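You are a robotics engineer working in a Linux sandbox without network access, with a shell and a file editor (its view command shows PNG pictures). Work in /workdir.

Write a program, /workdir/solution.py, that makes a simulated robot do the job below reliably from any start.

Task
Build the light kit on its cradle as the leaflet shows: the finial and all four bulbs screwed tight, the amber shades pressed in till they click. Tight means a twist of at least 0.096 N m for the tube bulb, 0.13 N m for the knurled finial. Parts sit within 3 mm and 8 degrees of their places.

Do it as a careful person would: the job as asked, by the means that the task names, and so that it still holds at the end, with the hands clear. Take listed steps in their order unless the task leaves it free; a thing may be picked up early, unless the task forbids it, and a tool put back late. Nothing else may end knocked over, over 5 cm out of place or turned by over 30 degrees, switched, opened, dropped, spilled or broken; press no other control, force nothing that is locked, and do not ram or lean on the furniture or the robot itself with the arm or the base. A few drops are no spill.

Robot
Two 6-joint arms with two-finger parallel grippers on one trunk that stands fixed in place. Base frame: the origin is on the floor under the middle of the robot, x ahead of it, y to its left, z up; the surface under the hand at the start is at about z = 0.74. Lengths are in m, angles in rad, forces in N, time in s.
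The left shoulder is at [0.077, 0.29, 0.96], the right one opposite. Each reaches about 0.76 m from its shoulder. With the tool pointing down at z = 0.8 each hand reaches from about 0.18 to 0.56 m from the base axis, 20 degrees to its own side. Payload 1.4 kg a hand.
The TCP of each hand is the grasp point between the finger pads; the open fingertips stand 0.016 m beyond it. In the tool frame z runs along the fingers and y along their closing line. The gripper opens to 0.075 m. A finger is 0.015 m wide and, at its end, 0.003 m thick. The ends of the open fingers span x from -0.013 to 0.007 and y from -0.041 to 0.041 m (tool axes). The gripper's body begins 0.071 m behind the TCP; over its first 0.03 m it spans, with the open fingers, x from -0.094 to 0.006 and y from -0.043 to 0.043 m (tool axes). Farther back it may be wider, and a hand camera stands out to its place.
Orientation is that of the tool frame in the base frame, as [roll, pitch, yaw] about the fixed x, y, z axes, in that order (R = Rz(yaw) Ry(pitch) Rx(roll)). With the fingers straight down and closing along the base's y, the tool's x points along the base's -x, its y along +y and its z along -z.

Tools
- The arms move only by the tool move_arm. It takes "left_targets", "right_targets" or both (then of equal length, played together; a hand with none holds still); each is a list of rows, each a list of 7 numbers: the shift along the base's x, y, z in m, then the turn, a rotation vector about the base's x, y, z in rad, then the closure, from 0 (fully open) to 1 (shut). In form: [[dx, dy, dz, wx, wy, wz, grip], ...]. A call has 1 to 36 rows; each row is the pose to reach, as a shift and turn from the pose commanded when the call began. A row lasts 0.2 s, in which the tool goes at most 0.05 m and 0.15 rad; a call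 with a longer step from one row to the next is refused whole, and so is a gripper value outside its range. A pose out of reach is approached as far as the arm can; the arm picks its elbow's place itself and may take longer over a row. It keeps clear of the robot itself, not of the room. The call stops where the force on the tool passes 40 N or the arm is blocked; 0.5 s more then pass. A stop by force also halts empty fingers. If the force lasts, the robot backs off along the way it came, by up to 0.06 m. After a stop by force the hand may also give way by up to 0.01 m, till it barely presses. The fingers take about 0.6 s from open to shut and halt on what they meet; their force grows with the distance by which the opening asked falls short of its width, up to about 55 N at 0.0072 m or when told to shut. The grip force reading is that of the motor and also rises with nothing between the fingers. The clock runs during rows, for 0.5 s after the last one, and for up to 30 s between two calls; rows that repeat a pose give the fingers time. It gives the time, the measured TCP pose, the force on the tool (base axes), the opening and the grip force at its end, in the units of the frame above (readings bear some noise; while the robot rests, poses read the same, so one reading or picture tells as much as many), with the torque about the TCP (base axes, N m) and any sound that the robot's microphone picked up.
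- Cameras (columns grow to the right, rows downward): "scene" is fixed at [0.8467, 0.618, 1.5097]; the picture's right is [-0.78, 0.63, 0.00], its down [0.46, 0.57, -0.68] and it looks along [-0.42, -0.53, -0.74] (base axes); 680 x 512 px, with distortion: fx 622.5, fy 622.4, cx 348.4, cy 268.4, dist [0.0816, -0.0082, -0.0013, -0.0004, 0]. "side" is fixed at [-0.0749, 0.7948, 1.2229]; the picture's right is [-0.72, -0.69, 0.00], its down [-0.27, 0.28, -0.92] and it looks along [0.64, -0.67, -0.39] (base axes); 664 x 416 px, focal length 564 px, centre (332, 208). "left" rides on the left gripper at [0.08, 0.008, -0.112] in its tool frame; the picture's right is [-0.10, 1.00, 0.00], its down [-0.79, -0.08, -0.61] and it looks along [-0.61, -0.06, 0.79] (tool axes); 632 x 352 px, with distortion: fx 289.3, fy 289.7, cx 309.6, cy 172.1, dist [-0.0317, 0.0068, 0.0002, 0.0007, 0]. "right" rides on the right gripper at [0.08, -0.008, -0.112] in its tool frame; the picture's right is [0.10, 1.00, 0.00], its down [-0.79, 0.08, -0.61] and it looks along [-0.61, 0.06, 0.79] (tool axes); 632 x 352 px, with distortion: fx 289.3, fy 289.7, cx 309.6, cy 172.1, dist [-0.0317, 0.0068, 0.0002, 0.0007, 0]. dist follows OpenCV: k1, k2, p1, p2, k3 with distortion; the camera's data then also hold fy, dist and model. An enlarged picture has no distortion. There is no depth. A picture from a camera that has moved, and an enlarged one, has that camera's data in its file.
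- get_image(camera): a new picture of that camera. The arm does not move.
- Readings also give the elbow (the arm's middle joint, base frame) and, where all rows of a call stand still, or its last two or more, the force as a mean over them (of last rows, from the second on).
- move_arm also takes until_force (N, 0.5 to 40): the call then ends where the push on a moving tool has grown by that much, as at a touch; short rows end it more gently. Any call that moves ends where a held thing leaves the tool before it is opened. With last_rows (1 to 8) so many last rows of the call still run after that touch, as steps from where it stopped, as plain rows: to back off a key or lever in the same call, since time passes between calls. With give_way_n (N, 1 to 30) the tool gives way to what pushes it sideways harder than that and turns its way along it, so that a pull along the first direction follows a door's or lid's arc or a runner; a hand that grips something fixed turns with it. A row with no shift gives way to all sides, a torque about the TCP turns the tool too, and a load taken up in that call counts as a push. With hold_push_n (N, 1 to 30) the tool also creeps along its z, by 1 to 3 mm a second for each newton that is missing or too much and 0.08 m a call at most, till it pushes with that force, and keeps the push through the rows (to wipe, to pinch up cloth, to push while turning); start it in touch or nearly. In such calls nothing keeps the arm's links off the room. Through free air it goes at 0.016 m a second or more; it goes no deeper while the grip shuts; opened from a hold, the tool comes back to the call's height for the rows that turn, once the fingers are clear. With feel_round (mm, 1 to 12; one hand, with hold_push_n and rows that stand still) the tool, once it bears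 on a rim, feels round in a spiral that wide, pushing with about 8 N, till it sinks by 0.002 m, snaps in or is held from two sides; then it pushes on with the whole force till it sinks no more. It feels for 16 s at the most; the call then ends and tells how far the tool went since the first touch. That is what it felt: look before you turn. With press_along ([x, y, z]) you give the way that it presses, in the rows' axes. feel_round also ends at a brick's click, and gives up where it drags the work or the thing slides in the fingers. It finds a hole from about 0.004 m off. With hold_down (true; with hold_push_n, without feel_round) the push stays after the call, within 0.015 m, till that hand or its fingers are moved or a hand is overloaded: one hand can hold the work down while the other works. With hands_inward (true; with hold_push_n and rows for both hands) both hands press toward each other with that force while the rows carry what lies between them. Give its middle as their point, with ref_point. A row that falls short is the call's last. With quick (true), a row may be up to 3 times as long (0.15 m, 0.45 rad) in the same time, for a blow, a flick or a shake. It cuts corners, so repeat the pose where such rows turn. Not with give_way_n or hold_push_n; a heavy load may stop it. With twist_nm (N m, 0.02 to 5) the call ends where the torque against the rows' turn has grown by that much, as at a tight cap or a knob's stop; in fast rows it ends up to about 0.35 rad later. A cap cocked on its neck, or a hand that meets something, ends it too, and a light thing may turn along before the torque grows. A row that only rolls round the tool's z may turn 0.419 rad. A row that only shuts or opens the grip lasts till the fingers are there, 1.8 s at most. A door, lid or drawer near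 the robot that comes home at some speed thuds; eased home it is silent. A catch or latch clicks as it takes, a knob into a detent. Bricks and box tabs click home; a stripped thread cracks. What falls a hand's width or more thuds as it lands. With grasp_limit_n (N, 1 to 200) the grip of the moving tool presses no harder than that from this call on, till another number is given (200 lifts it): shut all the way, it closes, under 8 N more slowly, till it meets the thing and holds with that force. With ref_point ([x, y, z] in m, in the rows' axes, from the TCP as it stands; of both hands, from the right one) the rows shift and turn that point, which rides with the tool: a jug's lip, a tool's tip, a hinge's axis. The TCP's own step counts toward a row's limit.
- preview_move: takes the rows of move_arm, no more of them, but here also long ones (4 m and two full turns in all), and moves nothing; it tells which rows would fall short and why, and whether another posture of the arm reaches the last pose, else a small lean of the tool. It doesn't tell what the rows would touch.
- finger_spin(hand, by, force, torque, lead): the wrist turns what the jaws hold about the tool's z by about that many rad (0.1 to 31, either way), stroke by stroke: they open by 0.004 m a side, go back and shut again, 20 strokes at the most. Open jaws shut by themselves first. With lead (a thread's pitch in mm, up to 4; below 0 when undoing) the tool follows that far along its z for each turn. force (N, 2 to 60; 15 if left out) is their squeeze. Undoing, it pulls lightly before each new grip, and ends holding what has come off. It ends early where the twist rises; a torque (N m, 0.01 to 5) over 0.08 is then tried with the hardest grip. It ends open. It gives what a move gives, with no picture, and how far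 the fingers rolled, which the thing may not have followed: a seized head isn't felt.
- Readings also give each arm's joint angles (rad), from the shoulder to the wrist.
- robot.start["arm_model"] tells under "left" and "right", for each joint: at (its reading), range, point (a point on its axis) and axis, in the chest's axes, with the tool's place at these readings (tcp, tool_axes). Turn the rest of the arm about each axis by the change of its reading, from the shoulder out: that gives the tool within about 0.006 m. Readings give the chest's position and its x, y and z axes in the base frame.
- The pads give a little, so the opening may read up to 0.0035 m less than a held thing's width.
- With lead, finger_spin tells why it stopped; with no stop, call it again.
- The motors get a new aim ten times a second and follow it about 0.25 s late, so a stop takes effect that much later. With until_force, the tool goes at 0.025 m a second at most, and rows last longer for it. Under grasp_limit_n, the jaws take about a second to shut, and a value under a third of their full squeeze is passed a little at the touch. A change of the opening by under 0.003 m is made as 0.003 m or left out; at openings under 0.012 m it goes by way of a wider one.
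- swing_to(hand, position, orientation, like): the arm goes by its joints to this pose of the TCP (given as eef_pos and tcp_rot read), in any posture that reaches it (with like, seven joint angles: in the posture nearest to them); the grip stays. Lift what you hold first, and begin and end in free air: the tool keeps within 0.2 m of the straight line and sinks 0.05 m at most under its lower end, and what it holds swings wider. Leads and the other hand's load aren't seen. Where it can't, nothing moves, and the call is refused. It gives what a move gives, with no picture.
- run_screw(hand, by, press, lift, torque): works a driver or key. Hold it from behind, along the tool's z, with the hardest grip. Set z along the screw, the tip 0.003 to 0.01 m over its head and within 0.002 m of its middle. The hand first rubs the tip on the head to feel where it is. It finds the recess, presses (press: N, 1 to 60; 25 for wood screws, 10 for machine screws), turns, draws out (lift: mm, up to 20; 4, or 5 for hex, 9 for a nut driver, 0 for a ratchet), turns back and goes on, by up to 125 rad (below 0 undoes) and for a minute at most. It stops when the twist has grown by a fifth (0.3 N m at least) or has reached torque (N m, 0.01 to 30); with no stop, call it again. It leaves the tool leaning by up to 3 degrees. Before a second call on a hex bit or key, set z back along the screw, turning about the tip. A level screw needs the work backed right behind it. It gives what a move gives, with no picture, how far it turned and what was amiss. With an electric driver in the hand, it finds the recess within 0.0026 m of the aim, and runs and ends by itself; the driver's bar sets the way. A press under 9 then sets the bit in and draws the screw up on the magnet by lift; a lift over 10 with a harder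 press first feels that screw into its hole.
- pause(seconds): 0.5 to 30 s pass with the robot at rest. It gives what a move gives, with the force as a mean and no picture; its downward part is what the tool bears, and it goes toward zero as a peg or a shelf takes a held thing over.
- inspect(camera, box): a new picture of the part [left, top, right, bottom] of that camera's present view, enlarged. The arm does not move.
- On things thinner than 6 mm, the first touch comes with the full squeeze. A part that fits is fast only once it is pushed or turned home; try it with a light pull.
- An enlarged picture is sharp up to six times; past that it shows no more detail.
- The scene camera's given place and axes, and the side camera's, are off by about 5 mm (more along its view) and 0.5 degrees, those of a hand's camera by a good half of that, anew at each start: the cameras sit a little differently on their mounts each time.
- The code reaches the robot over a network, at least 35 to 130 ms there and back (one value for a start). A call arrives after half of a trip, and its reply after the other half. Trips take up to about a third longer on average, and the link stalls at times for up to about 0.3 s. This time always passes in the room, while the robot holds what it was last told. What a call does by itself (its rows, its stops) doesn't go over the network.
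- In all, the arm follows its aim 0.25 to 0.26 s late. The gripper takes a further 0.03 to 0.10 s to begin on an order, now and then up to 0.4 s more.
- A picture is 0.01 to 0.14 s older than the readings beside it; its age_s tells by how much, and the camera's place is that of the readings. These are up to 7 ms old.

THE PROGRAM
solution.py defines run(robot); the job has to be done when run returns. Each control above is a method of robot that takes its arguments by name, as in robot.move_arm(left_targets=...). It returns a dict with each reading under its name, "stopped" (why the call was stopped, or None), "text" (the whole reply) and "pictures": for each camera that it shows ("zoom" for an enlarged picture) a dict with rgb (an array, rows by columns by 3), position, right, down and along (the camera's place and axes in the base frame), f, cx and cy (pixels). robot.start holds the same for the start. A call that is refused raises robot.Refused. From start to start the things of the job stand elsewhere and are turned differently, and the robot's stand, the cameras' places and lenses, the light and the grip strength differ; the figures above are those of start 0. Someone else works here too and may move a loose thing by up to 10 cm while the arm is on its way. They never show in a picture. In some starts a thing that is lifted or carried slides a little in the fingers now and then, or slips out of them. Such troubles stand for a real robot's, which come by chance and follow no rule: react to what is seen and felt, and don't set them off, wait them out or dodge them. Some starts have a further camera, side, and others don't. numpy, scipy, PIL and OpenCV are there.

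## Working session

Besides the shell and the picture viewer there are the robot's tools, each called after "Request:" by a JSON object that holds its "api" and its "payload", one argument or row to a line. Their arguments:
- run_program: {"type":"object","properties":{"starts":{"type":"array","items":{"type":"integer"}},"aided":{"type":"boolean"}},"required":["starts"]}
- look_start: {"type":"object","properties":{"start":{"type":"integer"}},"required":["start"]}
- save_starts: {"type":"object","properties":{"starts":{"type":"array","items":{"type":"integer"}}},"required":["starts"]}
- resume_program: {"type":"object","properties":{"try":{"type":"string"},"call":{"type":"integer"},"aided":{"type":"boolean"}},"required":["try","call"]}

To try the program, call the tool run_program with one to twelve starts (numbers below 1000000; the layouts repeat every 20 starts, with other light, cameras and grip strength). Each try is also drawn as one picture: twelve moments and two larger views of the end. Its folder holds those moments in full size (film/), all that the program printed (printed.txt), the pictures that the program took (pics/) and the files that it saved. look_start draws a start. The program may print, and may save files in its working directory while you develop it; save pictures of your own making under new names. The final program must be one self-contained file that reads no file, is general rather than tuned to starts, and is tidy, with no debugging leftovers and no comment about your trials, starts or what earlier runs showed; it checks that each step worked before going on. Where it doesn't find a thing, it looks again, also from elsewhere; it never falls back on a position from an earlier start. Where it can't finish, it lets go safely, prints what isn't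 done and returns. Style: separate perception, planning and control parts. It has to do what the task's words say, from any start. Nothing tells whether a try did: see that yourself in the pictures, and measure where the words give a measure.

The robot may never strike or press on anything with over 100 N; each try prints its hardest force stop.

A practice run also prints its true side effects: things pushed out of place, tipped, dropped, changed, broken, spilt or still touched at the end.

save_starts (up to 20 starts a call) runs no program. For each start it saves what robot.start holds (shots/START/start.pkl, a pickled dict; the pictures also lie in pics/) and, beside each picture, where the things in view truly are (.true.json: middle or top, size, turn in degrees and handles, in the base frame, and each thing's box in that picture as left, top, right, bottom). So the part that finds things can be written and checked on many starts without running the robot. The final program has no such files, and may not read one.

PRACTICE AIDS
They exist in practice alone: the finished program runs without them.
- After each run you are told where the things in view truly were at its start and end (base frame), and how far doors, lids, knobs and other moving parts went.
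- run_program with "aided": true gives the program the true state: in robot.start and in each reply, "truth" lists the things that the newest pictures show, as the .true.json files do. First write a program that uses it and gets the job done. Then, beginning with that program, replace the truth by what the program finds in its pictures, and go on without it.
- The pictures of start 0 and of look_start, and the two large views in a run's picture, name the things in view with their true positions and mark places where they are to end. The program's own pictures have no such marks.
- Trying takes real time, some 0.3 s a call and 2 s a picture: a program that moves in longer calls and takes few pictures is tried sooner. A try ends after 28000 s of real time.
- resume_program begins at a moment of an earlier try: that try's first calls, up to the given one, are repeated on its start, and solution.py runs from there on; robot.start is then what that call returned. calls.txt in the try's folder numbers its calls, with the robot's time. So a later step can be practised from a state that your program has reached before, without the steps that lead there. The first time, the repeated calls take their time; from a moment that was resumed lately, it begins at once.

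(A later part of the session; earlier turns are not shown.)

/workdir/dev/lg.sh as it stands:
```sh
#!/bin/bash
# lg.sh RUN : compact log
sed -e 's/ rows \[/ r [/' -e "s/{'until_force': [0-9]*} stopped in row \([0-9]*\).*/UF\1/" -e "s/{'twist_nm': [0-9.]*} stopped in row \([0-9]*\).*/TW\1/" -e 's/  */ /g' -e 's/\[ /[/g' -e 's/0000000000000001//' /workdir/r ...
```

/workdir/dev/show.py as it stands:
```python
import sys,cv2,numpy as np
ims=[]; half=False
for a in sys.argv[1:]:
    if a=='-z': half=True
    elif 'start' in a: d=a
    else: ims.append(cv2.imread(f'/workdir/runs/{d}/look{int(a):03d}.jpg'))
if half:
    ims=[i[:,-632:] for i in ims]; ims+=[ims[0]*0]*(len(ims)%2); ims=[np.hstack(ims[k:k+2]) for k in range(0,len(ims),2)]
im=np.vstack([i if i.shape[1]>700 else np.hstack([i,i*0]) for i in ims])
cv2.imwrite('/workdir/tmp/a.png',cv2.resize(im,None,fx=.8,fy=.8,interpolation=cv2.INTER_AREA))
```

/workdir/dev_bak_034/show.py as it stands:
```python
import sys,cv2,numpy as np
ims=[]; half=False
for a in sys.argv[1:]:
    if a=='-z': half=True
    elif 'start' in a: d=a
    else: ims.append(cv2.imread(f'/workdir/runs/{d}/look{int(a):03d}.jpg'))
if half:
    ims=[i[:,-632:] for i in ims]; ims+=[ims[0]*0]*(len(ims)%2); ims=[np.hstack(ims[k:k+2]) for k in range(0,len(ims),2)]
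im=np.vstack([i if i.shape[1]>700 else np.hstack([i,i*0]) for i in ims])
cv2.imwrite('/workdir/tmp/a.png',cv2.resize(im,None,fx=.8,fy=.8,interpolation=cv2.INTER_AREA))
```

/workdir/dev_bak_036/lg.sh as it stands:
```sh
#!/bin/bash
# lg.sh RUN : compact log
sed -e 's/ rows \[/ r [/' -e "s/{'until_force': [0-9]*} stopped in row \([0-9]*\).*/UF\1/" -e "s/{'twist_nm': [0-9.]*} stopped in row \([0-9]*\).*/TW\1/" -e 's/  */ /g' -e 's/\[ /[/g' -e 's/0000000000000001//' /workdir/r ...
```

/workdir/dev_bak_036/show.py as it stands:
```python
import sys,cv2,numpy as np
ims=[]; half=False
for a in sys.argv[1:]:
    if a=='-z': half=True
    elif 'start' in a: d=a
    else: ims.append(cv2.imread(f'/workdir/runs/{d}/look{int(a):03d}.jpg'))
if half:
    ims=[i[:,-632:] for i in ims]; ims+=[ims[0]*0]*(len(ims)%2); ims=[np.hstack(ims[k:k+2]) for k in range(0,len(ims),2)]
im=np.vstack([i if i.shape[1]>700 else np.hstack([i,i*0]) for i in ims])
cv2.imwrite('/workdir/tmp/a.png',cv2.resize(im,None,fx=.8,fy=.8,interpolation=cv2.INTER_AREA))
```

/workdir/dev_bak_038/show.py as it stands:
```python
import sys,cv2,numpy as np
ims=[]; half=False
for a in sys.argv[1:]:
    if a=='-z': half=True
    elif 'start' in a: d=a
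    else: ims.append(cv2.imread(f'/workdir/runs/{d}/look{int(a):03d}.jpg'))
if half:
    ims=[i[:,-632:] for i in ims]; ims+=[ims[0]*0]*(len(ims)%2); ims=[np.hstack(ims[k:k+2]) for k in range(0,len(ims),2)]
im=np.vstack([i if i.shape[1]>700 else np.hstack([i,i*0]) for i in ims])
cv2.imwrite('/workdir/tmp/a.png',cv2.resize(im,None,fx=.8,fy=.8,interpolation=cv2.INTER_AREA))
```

```bash
cd /workdir/dev; ./lg.sh 038_start105 150 | grep -v -e rival -e ' lean ' | grep -n "" | sed -n '/mount \[0.08/,/Done: near left cup/p' | cut -d: -f2- | head -90; python3 show.py 038_start105 76 79 80 81 95 038_start102 141
```

```text
[308 414s] mount [0.08 -2.38 2.05 0.82 5.24 1.22]
[311 421s] look 76 right 1380 pts 0.46 cup0.04
[312 421s] audit cup [70.25 -270.03 0.07] sup 0.04 score 0.05
[312 421s] unseen #76 cup [70.3 -270. 0.1] tilt [-0. 0.] sup 0.04
Setback: the cup isn't where it should be
[318 427s] fitted #78 cup [68.9 -320.6 -0.2] tilt [-0. -0.] sup 0.72
[318 427s] missing []
[318 427s] PLAN far right cup left [-20. -180.] c1.76 h8 l40 b13 -10/40 -20/40 [-60. -15.]
[322 443s] look 79 left 1090 pts 0.05 cup0.12 bulb0.06 bulb0.23 bulb0.02 cup0.01
[322 443s] ASTRAY
[323 443s] SURPRISE 7 [-56 -12] [23.06 23.89]
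[323 443s] JUMP cup 0.13>0.09 [1. -8. 0. 0. 0. 0.]
[324 443s] look 80 left 1245 pts 0.11 cup0.19 bulb0.05 bulb0.07 cup0.01 cup0.03
[324 443s] ASTRAY
[325 443s] JUMP cup 0.28>0.11 [-8. 8. 0. 0. 0. 0.]
[326 443s] seen #81 cup [-20.2 -178.6 0.3] tilt [0.1 0.1] sup 0.70
[332 450s] seen #82 cup [-19.9 -180. 0.2] tilt [-0. 0.1] sup 0.78
[332 450s] line [-5.92 -6.13 -9.22 5.28 3.21 -29.49]
Setback: the left hand is off its line
[335 454s] PLAN far right cup left [-20. -180.] c1.69 h8 l40 b13 -10/40 -20/40 [-70. -15.]
[337 455s] JUMP cup 0.42>0.36 [-3. 0. 0. 0. 0. 0.]
[338 455s] seen #83 cup [-19.8 -180. 0.2] tilt [-0.1 0. ] sup 0.78
[342 459s] seen #84 cup [-19.7 -180. 0.2] tilt [-0.2 0. ] sup 0.68
[342 459s] line [1.71 0.23 0.07 -3.22 -5.52 2.33]
[351 467s] held #85 cup [-20.3 -175.9 34.5] tilt [0.8 -0.5] sup 0.72
[359 475s] over #87 cup [73.9 -73.7 89.5] tilt [0.4 0. ] sup 0.73
[360 478s] l 5 r [64.66 -70.8 64.11] F [-0.7 -0.6 0.4] T [-0.03 0.02 0.02] w 56.4 g 16 UF5
[360 478s] down #87 cup [75.2 -74.6 46.4] tilt [-0.4 -0.2] sup 0.73
[364 480s] seen #88 cup [74.4 -74.7 46.3] tilt [0.6 -0.2] sup 0.73
Done: far right cup
[364 480s] PLAN far left cup left [-20. -270.] c2.02 h8 l40 b13 -85/40 20/40 [15. 55.]
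[366 485s] JUMP cup 0.45>0.36 [0. -3. 0. 0. 0. 0.]
[367 485s] seen #89 cup [-20.2 -271.1 -0.1] tilt [-0.1 0. ] sup 0.80
[370 488s] moving 1.608044710074416
[372 488s] seen #90 cup [-19.8 -270.8 0. ] tilt [-0.1 0.1] sup 0.84
[372 488s] line [-1.5 2.23 -3.65 2.85 -1.35 -0.36]
[381 496s] held #91 cup [-23.2 -271. 32.3] tilt [0.5 0. ] sup 0.76
[383 502s] moving 1.5853055636593432
[389 506s] over #93 cup [74.6 74.3 89.8] tilt [-0.1 -0. ] sup 0.71
[391 510s] down #93 cup [78.3 74.7 45.2] tilt [-0.8 0.2] sup 0.71
[395 512s] seen #94 cup [75.1 73.5 45.7] tilt [0.2 0.1] sup 0.68
Done: far left cup
[395 512s] PLAN near right cup right [68. -321.] c0.54 h8 l20 b12 15/20 50/20 [5. 100.]
[398 521s] SURPRISE 10 [-16 12] [6.42 5.35]
[399 521s] look 95 right 789 pts 0.11 cup0.06 cup0.03
[400 521s] audit cup [70.24 -179.94 0.08] sup 0.06 score 0.09
[401 521s] audit cup [68.23 -321.16 0.56] sup 0.03 score 0.08
[401 521s] unseen #95 cup [68.2 -321.2 0.6] tilt [-0. 0.] sup 0.03
Setback: the cup isn't where it should be
[407 528s] fitted #97 cup [70.2 -180.9 -0.1] tilt [0. 0.] sup 0.78
[408 528s] fitted #98 cup [69.1 -321.1 -0.2] tilt [-0. -0.] sup 0.75
[408 528s] missing []
[408 528s] PLAN near right cup right [69. -321.] c0.76 h8 l30 b13 15/30 45/30 [0. 90.]
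[411 542s] seen #99 cup [69.4 -320.6 -0.2] tilt [-0. -0.] sup 0.70
[415 545s] seen #100 cup [69.6 -320.3 -0.2] tilt [-0. 0.1] sup 0.59
[415 545s] line [0.65 1.21 -0.13 -1.22 -5.91 0.69]
[420 550s] held #101 cup [64.3 -323.2 30.2] tilt [1.8 0.5] sup 0.57
[427 558s] over #103 cup [-74.3 -73.5 89.3] tilt [0.1 -0.3] sup 0.62
[428 562s] r 5 r [-77.16 -76.88 63.91] F [-0.7 0.1 1.1] T [-0.01 -0.02 0. ] w 56.9 g 16 UF5
[428 562s] down #103 cup [-73.3 -72.6 46. ] tilt [-0.1 -0.4] sup 0.62
[432 564s] seen #104 cup [-74.5 -73.2 45.9] tilt [0.2 -0.1] sup 0.66
Done: near right cup
[432 564s] PLAN board[-23. -141. 0.][0. 0. 1.] right [70. -180.] c1.31 h8 l40 b13 35/40 90/40 [85. 105.]
[435 569s] seen #105 cup [70.5 -179.6 0. ] tilt [0. -0.] sup 0.78
[439 572s] seen #106 cup [70.6 -179.6 0. ] tilt [-0. -0.1] sup 0.76
[439 572s] line [-1.09 0.82 -0.8 2.23 2.77 1.85]
[444 577s] held #107 cup [67.8 -180.9 28. ] tilt [1.4 0.5] sup 0.65
[454 588s] over #109 cup [-22.5 -140.6 5.1] tilt [-0.2 -0.2] sup 0.82
[455 589s] r 1 r [-21.59 -150.04 17.46] F [-0.4 0.3 -0.1] T [0.01 0.01 0.02] w 56.6 g 16 UF1
[455 589s] down #109 cup [-21.8 -141.3 -0.1] tilt [-0.1 -0.3] sup 0.82
[458 591s] JUMP cup 0.42>0.37 [2. -2. 0. 0. 0. 0.]
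[459 591s] seen #110 cup [-21.1 -142.7 0. ] tilt [-0. -0.1] sup 0.79
[459 591s] PLAN near left cup left [-21. -143.] c0.62 h8 l20 b12 -30/20 -10/20 [-115. 95.]
[462 602s] SURPRISE 30 [-38 -10] [7.72 5.63]
[462 602s] JUMP cup 0.40>0.18 [-6. -1. 0. 0. 0. 0.]
[463 602s] look 111 left 1037 pts 0.53 bulb0.06
[463 602s] seen #111 cup [-24. -143.4 0.3] tilt [-0.2 -0.1] sup 0.65
[467 606s] seen #112 cup [-21. -143.2 0.3] tilt [-0.2 -0.1] sup 0.61
[467 606s] line [-2.79 1.93 -5.97 10.59 14.4 -2.48]
[473 612s] held #113 cup [-24.3 -142.4 32.3] tilt [1.6 -0.7] sup 0.67
[483 623s] over #115 cup [-73.4 74.3 88.7] tilt [-0. 0.2] sup 0.63
[485 626s] down #115 cup [-72.8 74.6 45.5] tilt [-0.3 0.3] sup 0.63
[489 628s] seen #116 cup [-73.2 74. 46.5] tilt [1.1 -0.2] sup 0.57
Done: near left cup
```

View /workdir/tmp/a.png

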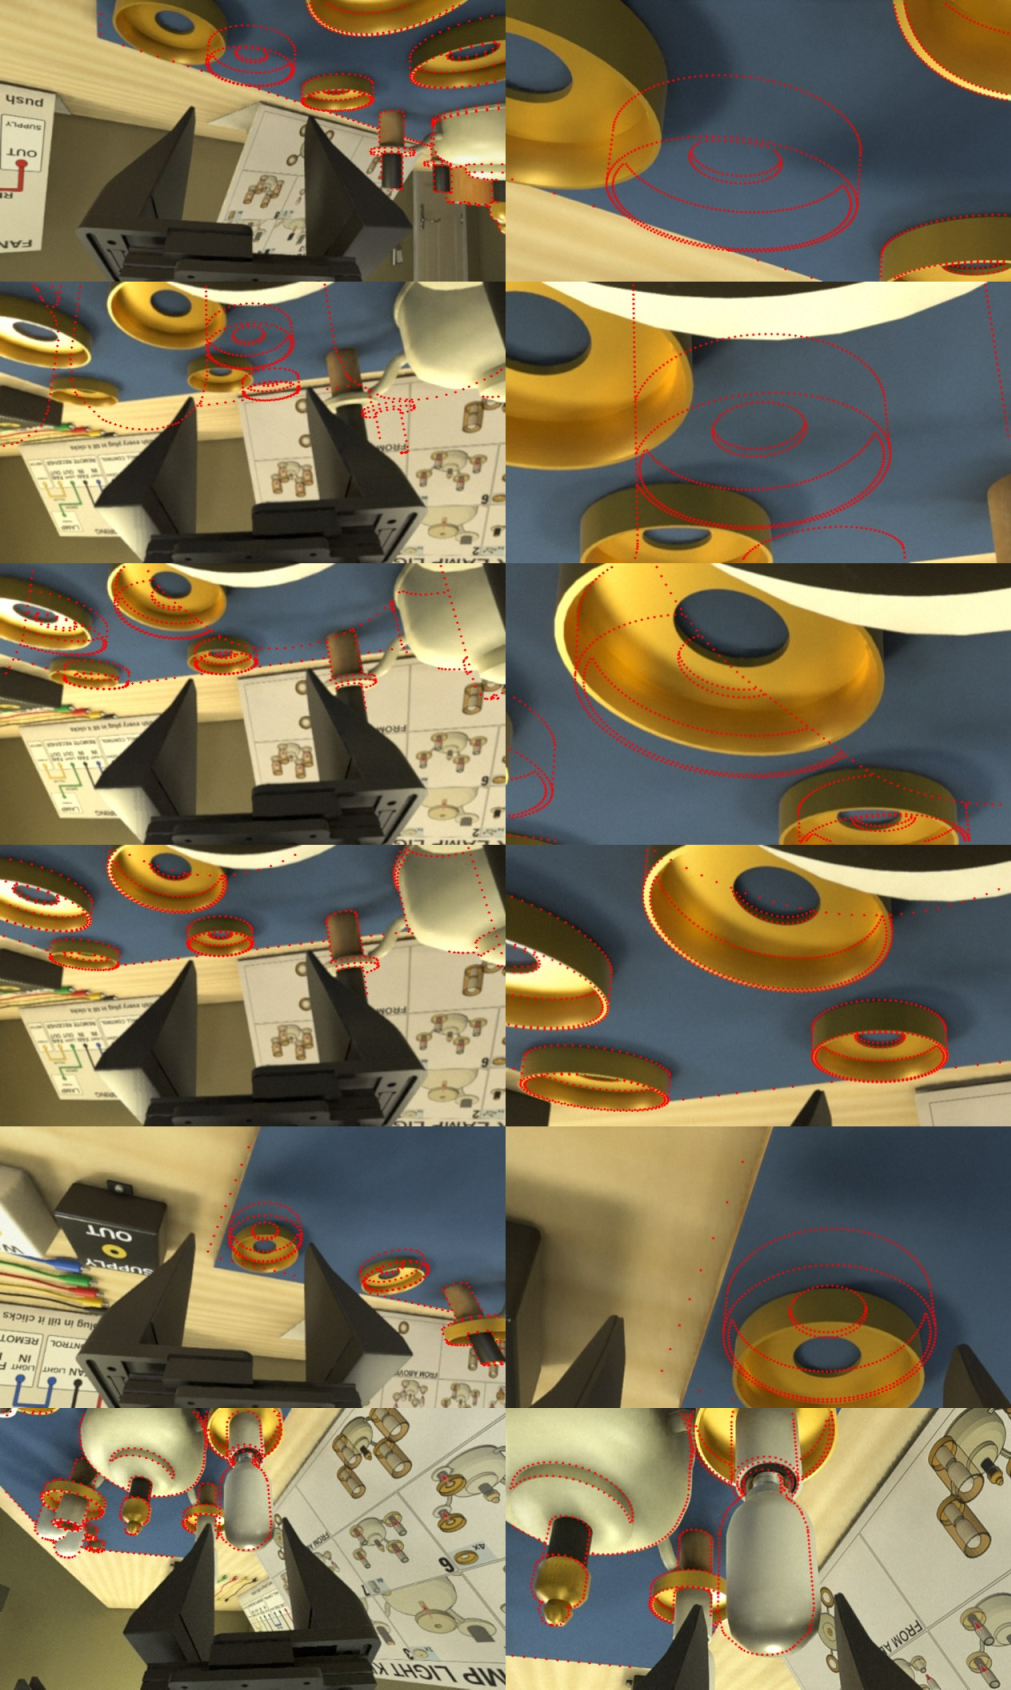

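```bash
cd /workdir; ls dev; wc -l dev/s*.py
```

```text
ba.py
build.py
cases.py
cfg.py
cfg_drop.py
cfg_drop2.py
cfg_flat.py
cfg_lim.py
cfg_stack.py
cfg_x.py
devkit.py
drops.py
dry.py
e1.py
e2.py
e3.py
e4.py
e5.py
ed.py
err.py
exp1.py
exp_common.py
fing.py
fing0.py
geo.py
kin.py
lg.sh
lib.py
old
pnp.py
rp.py
s1_base.py
s2_models.py
s3_vision.py
s4_belief.py
s5_plan.py
s6_control.py
s7_job.py
show.py
sv.py
t.py
t2.py
t3.py
t4.py
t40.py
t41.py
t42.py
t43.py
t44.py
t45.py
t46.py
t50.py
t51.py
t52.py
t60.py
t61.py
t62.py
t63.py
t64.py
t70.py
t71.py
t80.py
t81.py
t82.py
t83.py
t84.py
t85.py
t86.py
t87.py
t88.py
t89.py
t90.py
util.py
   109 dev/s1_base.py
   191 dev/s2_models.py
   484 dev/s3_vision.py
   609 dev/s4_belief.py
   469 dev/s5_plan.py
   189 dev/s6_control.py
   333 dev/s7_job.py
    10 dev/show.py
    12 dev/sv.py
  2406 total
```

```bash
cd /workdir; cat dev/s7_job.py
```

```text
# ============================================================================
# The job
# ============================================================================


class Job:
    """Takes the steps of the leaflet one by one, checks each, and mends what goes wrong."""
    ATTEMPTS = 7
    PARKING = dict(left=(0.27, 0.48, 1.02), right=(0.27, -0.42, 1.02))     # in the base frame
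    SURVEY = np.array([(x, y, 0) for x in (-0.1, 0.03) for y in (0, 0.22, -0.22)])

    def __init__(self, robot):
        self.robot, self.scene = robot, Scene(robot)
        self.hands = {name: Hand(robot, self.scene, name) for name in self.scene.arms}
        self.hand = self.hands["left"]      # the one at work
        self.calibrated = []
        self.todo = leaflet()
        self.setbacks = 0           # at the present place
        self.way_back = None        # how to put the carried part back where it was taken

    # ---- getting to know the scene

    def park(self, hand):
        goal = self.scene.base.pose @ pose(hand_axes(0, 0), self.PARKING[hand.name])
        if norm(gap(hand.pose, goal)[:3]) > 0.06:
            hand.travel(goal)

    def use(self, arm):
        """Puts an arm to work, and the other one out of its way."""
        self.park(next(hand for hand in self.hands.values() if hand.arm is not arm))
        self.hand = self.hands[arm.name]
        if self.scene.things and arm not in self.calibrated:
            self.calibrate(arm)

    def show_fingers(self, width):
        self.hand.open(width)
        return self.scene.look_at_fingers(self.hand.arm)

    def calibrate(self, arm):
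        """Learns how an arm, its fingers and its camera differ from their readings."""
        views = [viewpoint(arm, np.zeros(3), swing) for swing in (0, 0.6, -0.6)]
        for index, view in enumerate(view for view in views if view is not None):
            self.hand.travel(view)
            self.scene.look(arm, self.scene.things[0])
            if index == 0:
                self.scene.find_mount(arm, [self.show_fingers(width) for width in (0.022, 0.045, 0.075)])
        self.calibrated.append(arm)
        DEV.say('mount', gap(arm.given_mount, arm.camera.local) * 1000)  # DEV

    def watch(self, spot, swing=0.0):
        """Brings a hand's camera over a spot; tells whether one gets there."""
        for arm in sorted(self.scene.arms.values(), key=lambda a: a is not self.hand.arm):
            if viewpoint(arm, spot, swing) is not None:
                self.use(arm)
                self.hand.travel(viewpoint(arm, spot, swing))
                return True
        return False

    def find_kit(self):
        for swing, side in itertools.product((0, 0.5), (0.15, -0.15, 0.45, -0.45)):
            if self.watch(np.array([0, side, 0]), swing) and self.scene.find_kit(self.hand.arm):
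                return
        raise Setback("the kit isn't to be seen")

    def find_parts(self, place):
        """Looks round till all parts are accounted for; one that went missing may also have fallen onto a place."""
        lost = self.scene.lost
        hints = [Solid(place.kind, place.at(height)) for height in {place.foot[2], place.rest, *place.entries}
                 if any(norm((spot - place.foot)[:2]) < 0.03 for spot in lost)]
        rounds = itertools.product([True] if lost else [False, True], (0, 0.6, -0.6), [*lost, *self.SURVEY])
        for fallen, swing, spot in rounds:
            if self.scene.missing() and self.watch(spot, swing):
                self.scene.discover(self.hand.arm, fallen, hints)
        self.scene.lost = []
        DEV.missing(self)  # DEV

    # ---- bringing a part to its place

    def check_sight(self, part, look):
        """Looks at a part; fails if it isn't there."""
        if not look(self.hand.arm, part):
            DEV.tell('unseen', part)  # DEV
            self.scene.forget(part)
            raise Setback(f"the {part.kind} isn't where it should be")
        DEV.tell('seen', part)  # DEV

    def grip(self, part, plan, look):
        """Closes the fingers round a part; `look` finds it anew and tells whether it is there."""
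        hand, above = self.hand, plan.hold.rise(part.pose)

        def grasp(rise):
            return shifted(plan.hold.tool(part.pose, plan.take_spin), UP * rise)

        hand.set_opening(open_width(part.kind))
        hand.travel(grasp(above))
        self.check_sight(part, look)
        if self.scene.lost and not self.setbacks:
            raise Setback("a part has been moved")
        hand.settle(grasp(above), 3 * MM, 6 * MM)
        hand.glide(grasp(7 * MM), until_force=8)
        self.check_sight(part, look)
        DEV.say('line', gap(hand.pose, grasp(7 * MM)) * 1000)  # DEV
        hand.check_line(grasp(7 * MM))
        hand.settle(grasp(0), 1.5 * MM, 1.5 * MM)
        hand.squeeze(part.kind)

    def take(self, part, plan):
        """Picks a part up, and checks that it hasn't slid in the fingers."""
        hand = self.hand
        self.grip(part, plan, self.scene.look_at_loose)
        self.way_back = spare_place(part.kind, part.pose), plan.hold, plan.take_spin
        self.scene.attach(hand.arm, part, plan.hold.height)
        hand.part = part
        hand.glide(shifted(hand.pose, UP * 40 * MM))
        DEV.lifted(self)  # DEV
        self.scene.look_at_held(hand.arm, part)
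        DEV.tell('held', part)  # DEV
        if norm(carry(part.local, UP * plan.hold.height) - UP * plan.hold.setback) > 7 * MM:
            raise Setback(f"the {part.kind} slid in the fingers")

    def insert(self, place, hold, spin):
        """Carries the part over a place and lowers it there, looking before each narrow passage.

        Its distance from the camera is what is least sure, so further tries aim a little nearer or farther.
        """
        hand, part = self.hand, self.hand.part
        outward = unit(hold.tool(place.home, spin)[:3, 0] * (-1, -1, 0))

        def at(height, aim=0.0):
            return hold.carrying(part, shifted(place.at(height), outward * aim), spin)

        hand.travel(at(place.entries[0] + 30 * MM))
        for entry, floor in zip(place.entries, [*place.entries[1:] + 15 * MM, place.rest]):
            for aim in np.array([0, -1.5, 0, -3, 1.5]) * MM:
                for rise, sideways in ((10 * MM, 2 * MM), (5 * MM, 0.9 * MM)):
                    self.scene.look_at_held(hand.arm, part)
                    hand.settle(at(entry + rise, aim), sideways, 3 * MM)
                DEV.tell('over', part)  # DEV
                hand.lower(at(floor - 6 * MM, aim))
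                DEV.tell('down', part)  # DEV
                if place.kind in THREADS and place in self.todo:
                    self.scene.look_at_held(hand.arm, part)
                    DEV.tell('sits', part)  # DEV
                if place.admits(part, entry, floor):
                    break
                hand.glide(at(entry + 10 * MM))
            else:
                raise Setback(f"the {part.kind} doesn't go down onto the {place.name}")

    def release(self, place):
        """Lets go of the carried part, backs off, and checks that it sits at a place, or looks where it has toppled."""
        hand, part, on_kit = self.hand, self.hand.part, place in self.todo
        hand.open(open_width(part.kind))
        part.put(place.at(place.rest), spread((0.5, 0.5, 1.5) if on_kit else (2, 2, 0.3), 0.5))
        hand.glide(shifted(hand.pose, UP * 25 * MM))
        if part.shape.flat and not part.upright:
            self.scene.forget(part)
            return self.find_parts(self.todo[0])
        self.check_sight(part, self.scene.look_at_mounted if on_kit else self.scene.look_at_loose)
        if part.foot[2] > place.rest + 2.5 * MM:
            raise Setback(f"the {part.kind} sits too high")

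    def pull_out(self, kind, wanted):
        """Drags a flat part of some kind into the open, if one has less room than is wanted; tells whether it did."""
        for part in self.scene.loose(kind):
            lies_flat = part.shape.flat and part.plumb and abs(part.shape.lowest(part.pose)) < 3 * MM
            if lies_flat and (found := plan_drag(self.scene, part, wanted)):
                (arm, touch, way), planned = found, part.middle
                DEV.say('PLAN drag', arm.name, (part.middle * 1000).round(), way * 1000, 'yaw %.0f lean %.0f' % (yaw_of(touch) / DEG, np.arccos(-touch[2, 2]) / DEG))  # DEV
                self.use(arm)
                self.hand.set_opening(0)
                self.hand.travel(shifted(touch, UP * 45 * MM))
                self.check_sight(part, self.scene.look_at_loose)
                self.hand.drag(shifted(touch, part.middle - planned), way)
                self.scene.forget(part)
                self.find_parts(self.todo[0])
                return True
        return False

    def next_move(self, place):
        """Finds, and if need be makes room for, the next move toward filling a place; as plan_supply gives it."""
        self.pull_out(place.kind, 2 * MM)
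        for _ in range(3):
            for margin in (3 * MM, MM):
                if found := plan_supply(self.scene, place, self.hand.arm, margin):
                    return found
            if not self.pull_out(place.kind, 25 * MM):
                break
        if found := plan_clearing(self.scene, place.kind):
            return found
        for part in self.scene.loose(place.kind):
            self.scene.forget(part)
        raise Setback(f"no {place.kind} is within reach")

    def supply(self, place):
        """Brings a loose part to a place, if need be by way of spots where it is turned or changes hands; gives it."""
        for part in self.scene.loose(place.kind):
            if place.holds(part):
                return part
        for _ in range(6):
            part, goal, plan = self.next_move(place)
            DEV.plan(part, goal, plan)  # DEV
            self.use(plan.arm)
            self.take(part, plan)
            screwed = goal is place and place.kind in THREADS
            self.insert(goal, plan.hold, plan.sweep[1] if screwed else plan.put_spin)
            if screwed:
                self.hand.turn_screw(place, plan.sweep[0], push=2)
            self.release(goal)
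            if goal is place:
                return part
        raise Setback(f"the {place.kind} didn't get to its place")

    # ---- making it fast

    def regrip(self, place):
        """Grips the part at a place in the way that is best for working on it; gives that plan."""
        plan = plan_work(self.scene, place, self.hand.arm, 3 * MM) or plan_work(self.scene, place, self.hand.arm, MM)
        if not plan:
            raise Setback(f"the {place.name} is out of reach")
        DEV.plan(place.part, place, plan)  # DEV
        self.use(plan.arm)
        self.grip(place.part, plan, self.scene.look_at_mounted)
        return plan

    def screw_down(self, place):
        """Turns a threaded part, stroke by stroke, till it is both down and tight.

        The joints' friction shows in the twist, so it has to be far over what is tight once, or well over it twice.
        """
        plan, part = self.regrip(place), place.part
        hand, (pitch, tight) = self.hand, THREADS[place.kind]

        def grasp(spin):
            return plan.hold.tool(pose(p=part.foot), spin)

        turns, proof = 2 + 1.5 * (part.foot[2] - place.foot[2]) / pitch, 0
        for _ in range(2 + int(2 * np.pi * turns / np.ptp(plan.sweep))):
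            twist = hand.tighten(place, plan.sweep[0]) if hand.turn_screw(place, plan.sweep[0]) else 0
            DEV.say('stroke', (plan.sweep[1] - yaw_of(hand.pose)) // DEG, 'twist %.2f %.2f' % (hand.twist, twist), 'w %.1f' % (hand.arm.opening * 1000), end=' ')  # DEV
            hand.open(open_width(part.kind))
            part.put(place.at(part.foot[2]), spread((0.2, 0.2, 1.5), 0.3))
            hand.follow(grasp(np.linspace(yaw_of(hand.pose), plan.sweep[1], 3 + int(np.ptp(plan.sweep) / 0.13))[1:]))
            self.scene.look(hand.arm, part)
            print('z %.1f sup %.2f' % (part.foot[2] * 1000, part.support))  # DEV
            proof = (twist > tight + 0.1) * (proof + 1 + (twist > tight + 0.2))
            if proof >= 2 and part.foot[2] < place.foot[2] + min(0.6 * proof, 2.6) * MM:
                return
            hand.check_line(grasp(plan.sweep[1]))
            hand.settle(grasp(plan.sweep[1]), 1.5 * MM, 2 * MM)
            hand.squeeze(part.kind)
        raise Setback(f"the {place.name} doesn't get tight")

    def press_home(self, place):
        """Presses a shade into its cup, harder each time, till it clicks."""
        self.regrip(place)
        hand, clicked = self.hand, False
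        for force in (24, 30, 36):
            hand.press(force)
            clicked = "snap" in hand.heard or "click" in hand.heard
            if clicked:
                break
        hand.open(open_width(place.kind))
        hand.glide(shifted(hand.pose, UP * 25 * MM))
        self.scene.look_at_mounted(hand.arm, place.part)
        DEV.tell('pressed', place.part)  # DEV
        if not clicked:
            raise Setback(f"the {place.name} doesn't click")

    # ---- the whole

    def recover(self):
        """Gets the hand empty and clear after a setback."""
        hand, part, way_back, self.way_back = self.hand, self.hand.part, self.way_back, None
        if part and hand.holds(part.kind):
            if way_back:
                self.insert(*way_back)
                self.release(way_back[0])
                if self.setbacks > 2:       # it may not lie as was thought
                    self.scene.forget(part)
                return
            hand.lower(shifted(hand.pose, -UP * part.shape.lowest(part.pose)))
        if part:
            self.scene.forget(part)
        hand.open(min(max(hand.arm.opening + 2 * FINGER_ROOM, 0.03), 0.075) if hand.closure == 1 else hand.arm.opening)
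        hand.glide(shifted(hand.pose, UP * 40 * MM))

    def fill(self, place):
        if not self.scene.things:
            self.find_kit()
        supplied = place.part in self.scene.things
        if self.scene.lost or not (supplied or self.scene.loose(place.kind)):
            self.find_parts(place)
        if place not in self.todo: raise Setback('skipped')  # DEV
        if not supplied:
            place.part = self.supply(place)
            place.part.mounted = True
        if place.kind in THREADS:
            self.screw_down(place)
        elif place.kind == "shade":
            self.press_home(place)

    def attempt(self, step, *arguments):
        """Takes a step; tells whether it went well."""
        try:
            step(*arguments)
            return True
        except (Setback, self.robot.Refused) as trouble:
            print("Setback:", trouble)
            return False

    def work(self):
        while self.todo and self.setbacks < self.ATTEMPTS:
            if self.attempt(self.fill, self.todo[0]):
                print("Done:", self.todo.pop(0).name)
                self.setbacks = 0
                DEV.save(self)  # DEV
                if DEV.enough(self): return  # DEV
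            else:
                self.setbacks += 1
                DEV.setback(self)  # DEV
                self.scene.doubt_board()
                any(self.attempt(self.recover) for _ in range(3))
        for hand in self.hands.values():
            self.attempt(self.park, hand)
        print("Not done: " + ", ".join(place.name for place in self.todo) if self.todo else "The light kit is built.")


def run(robot):
    return DEV.run(robot)  # DEV
    Job(robot).work()
```

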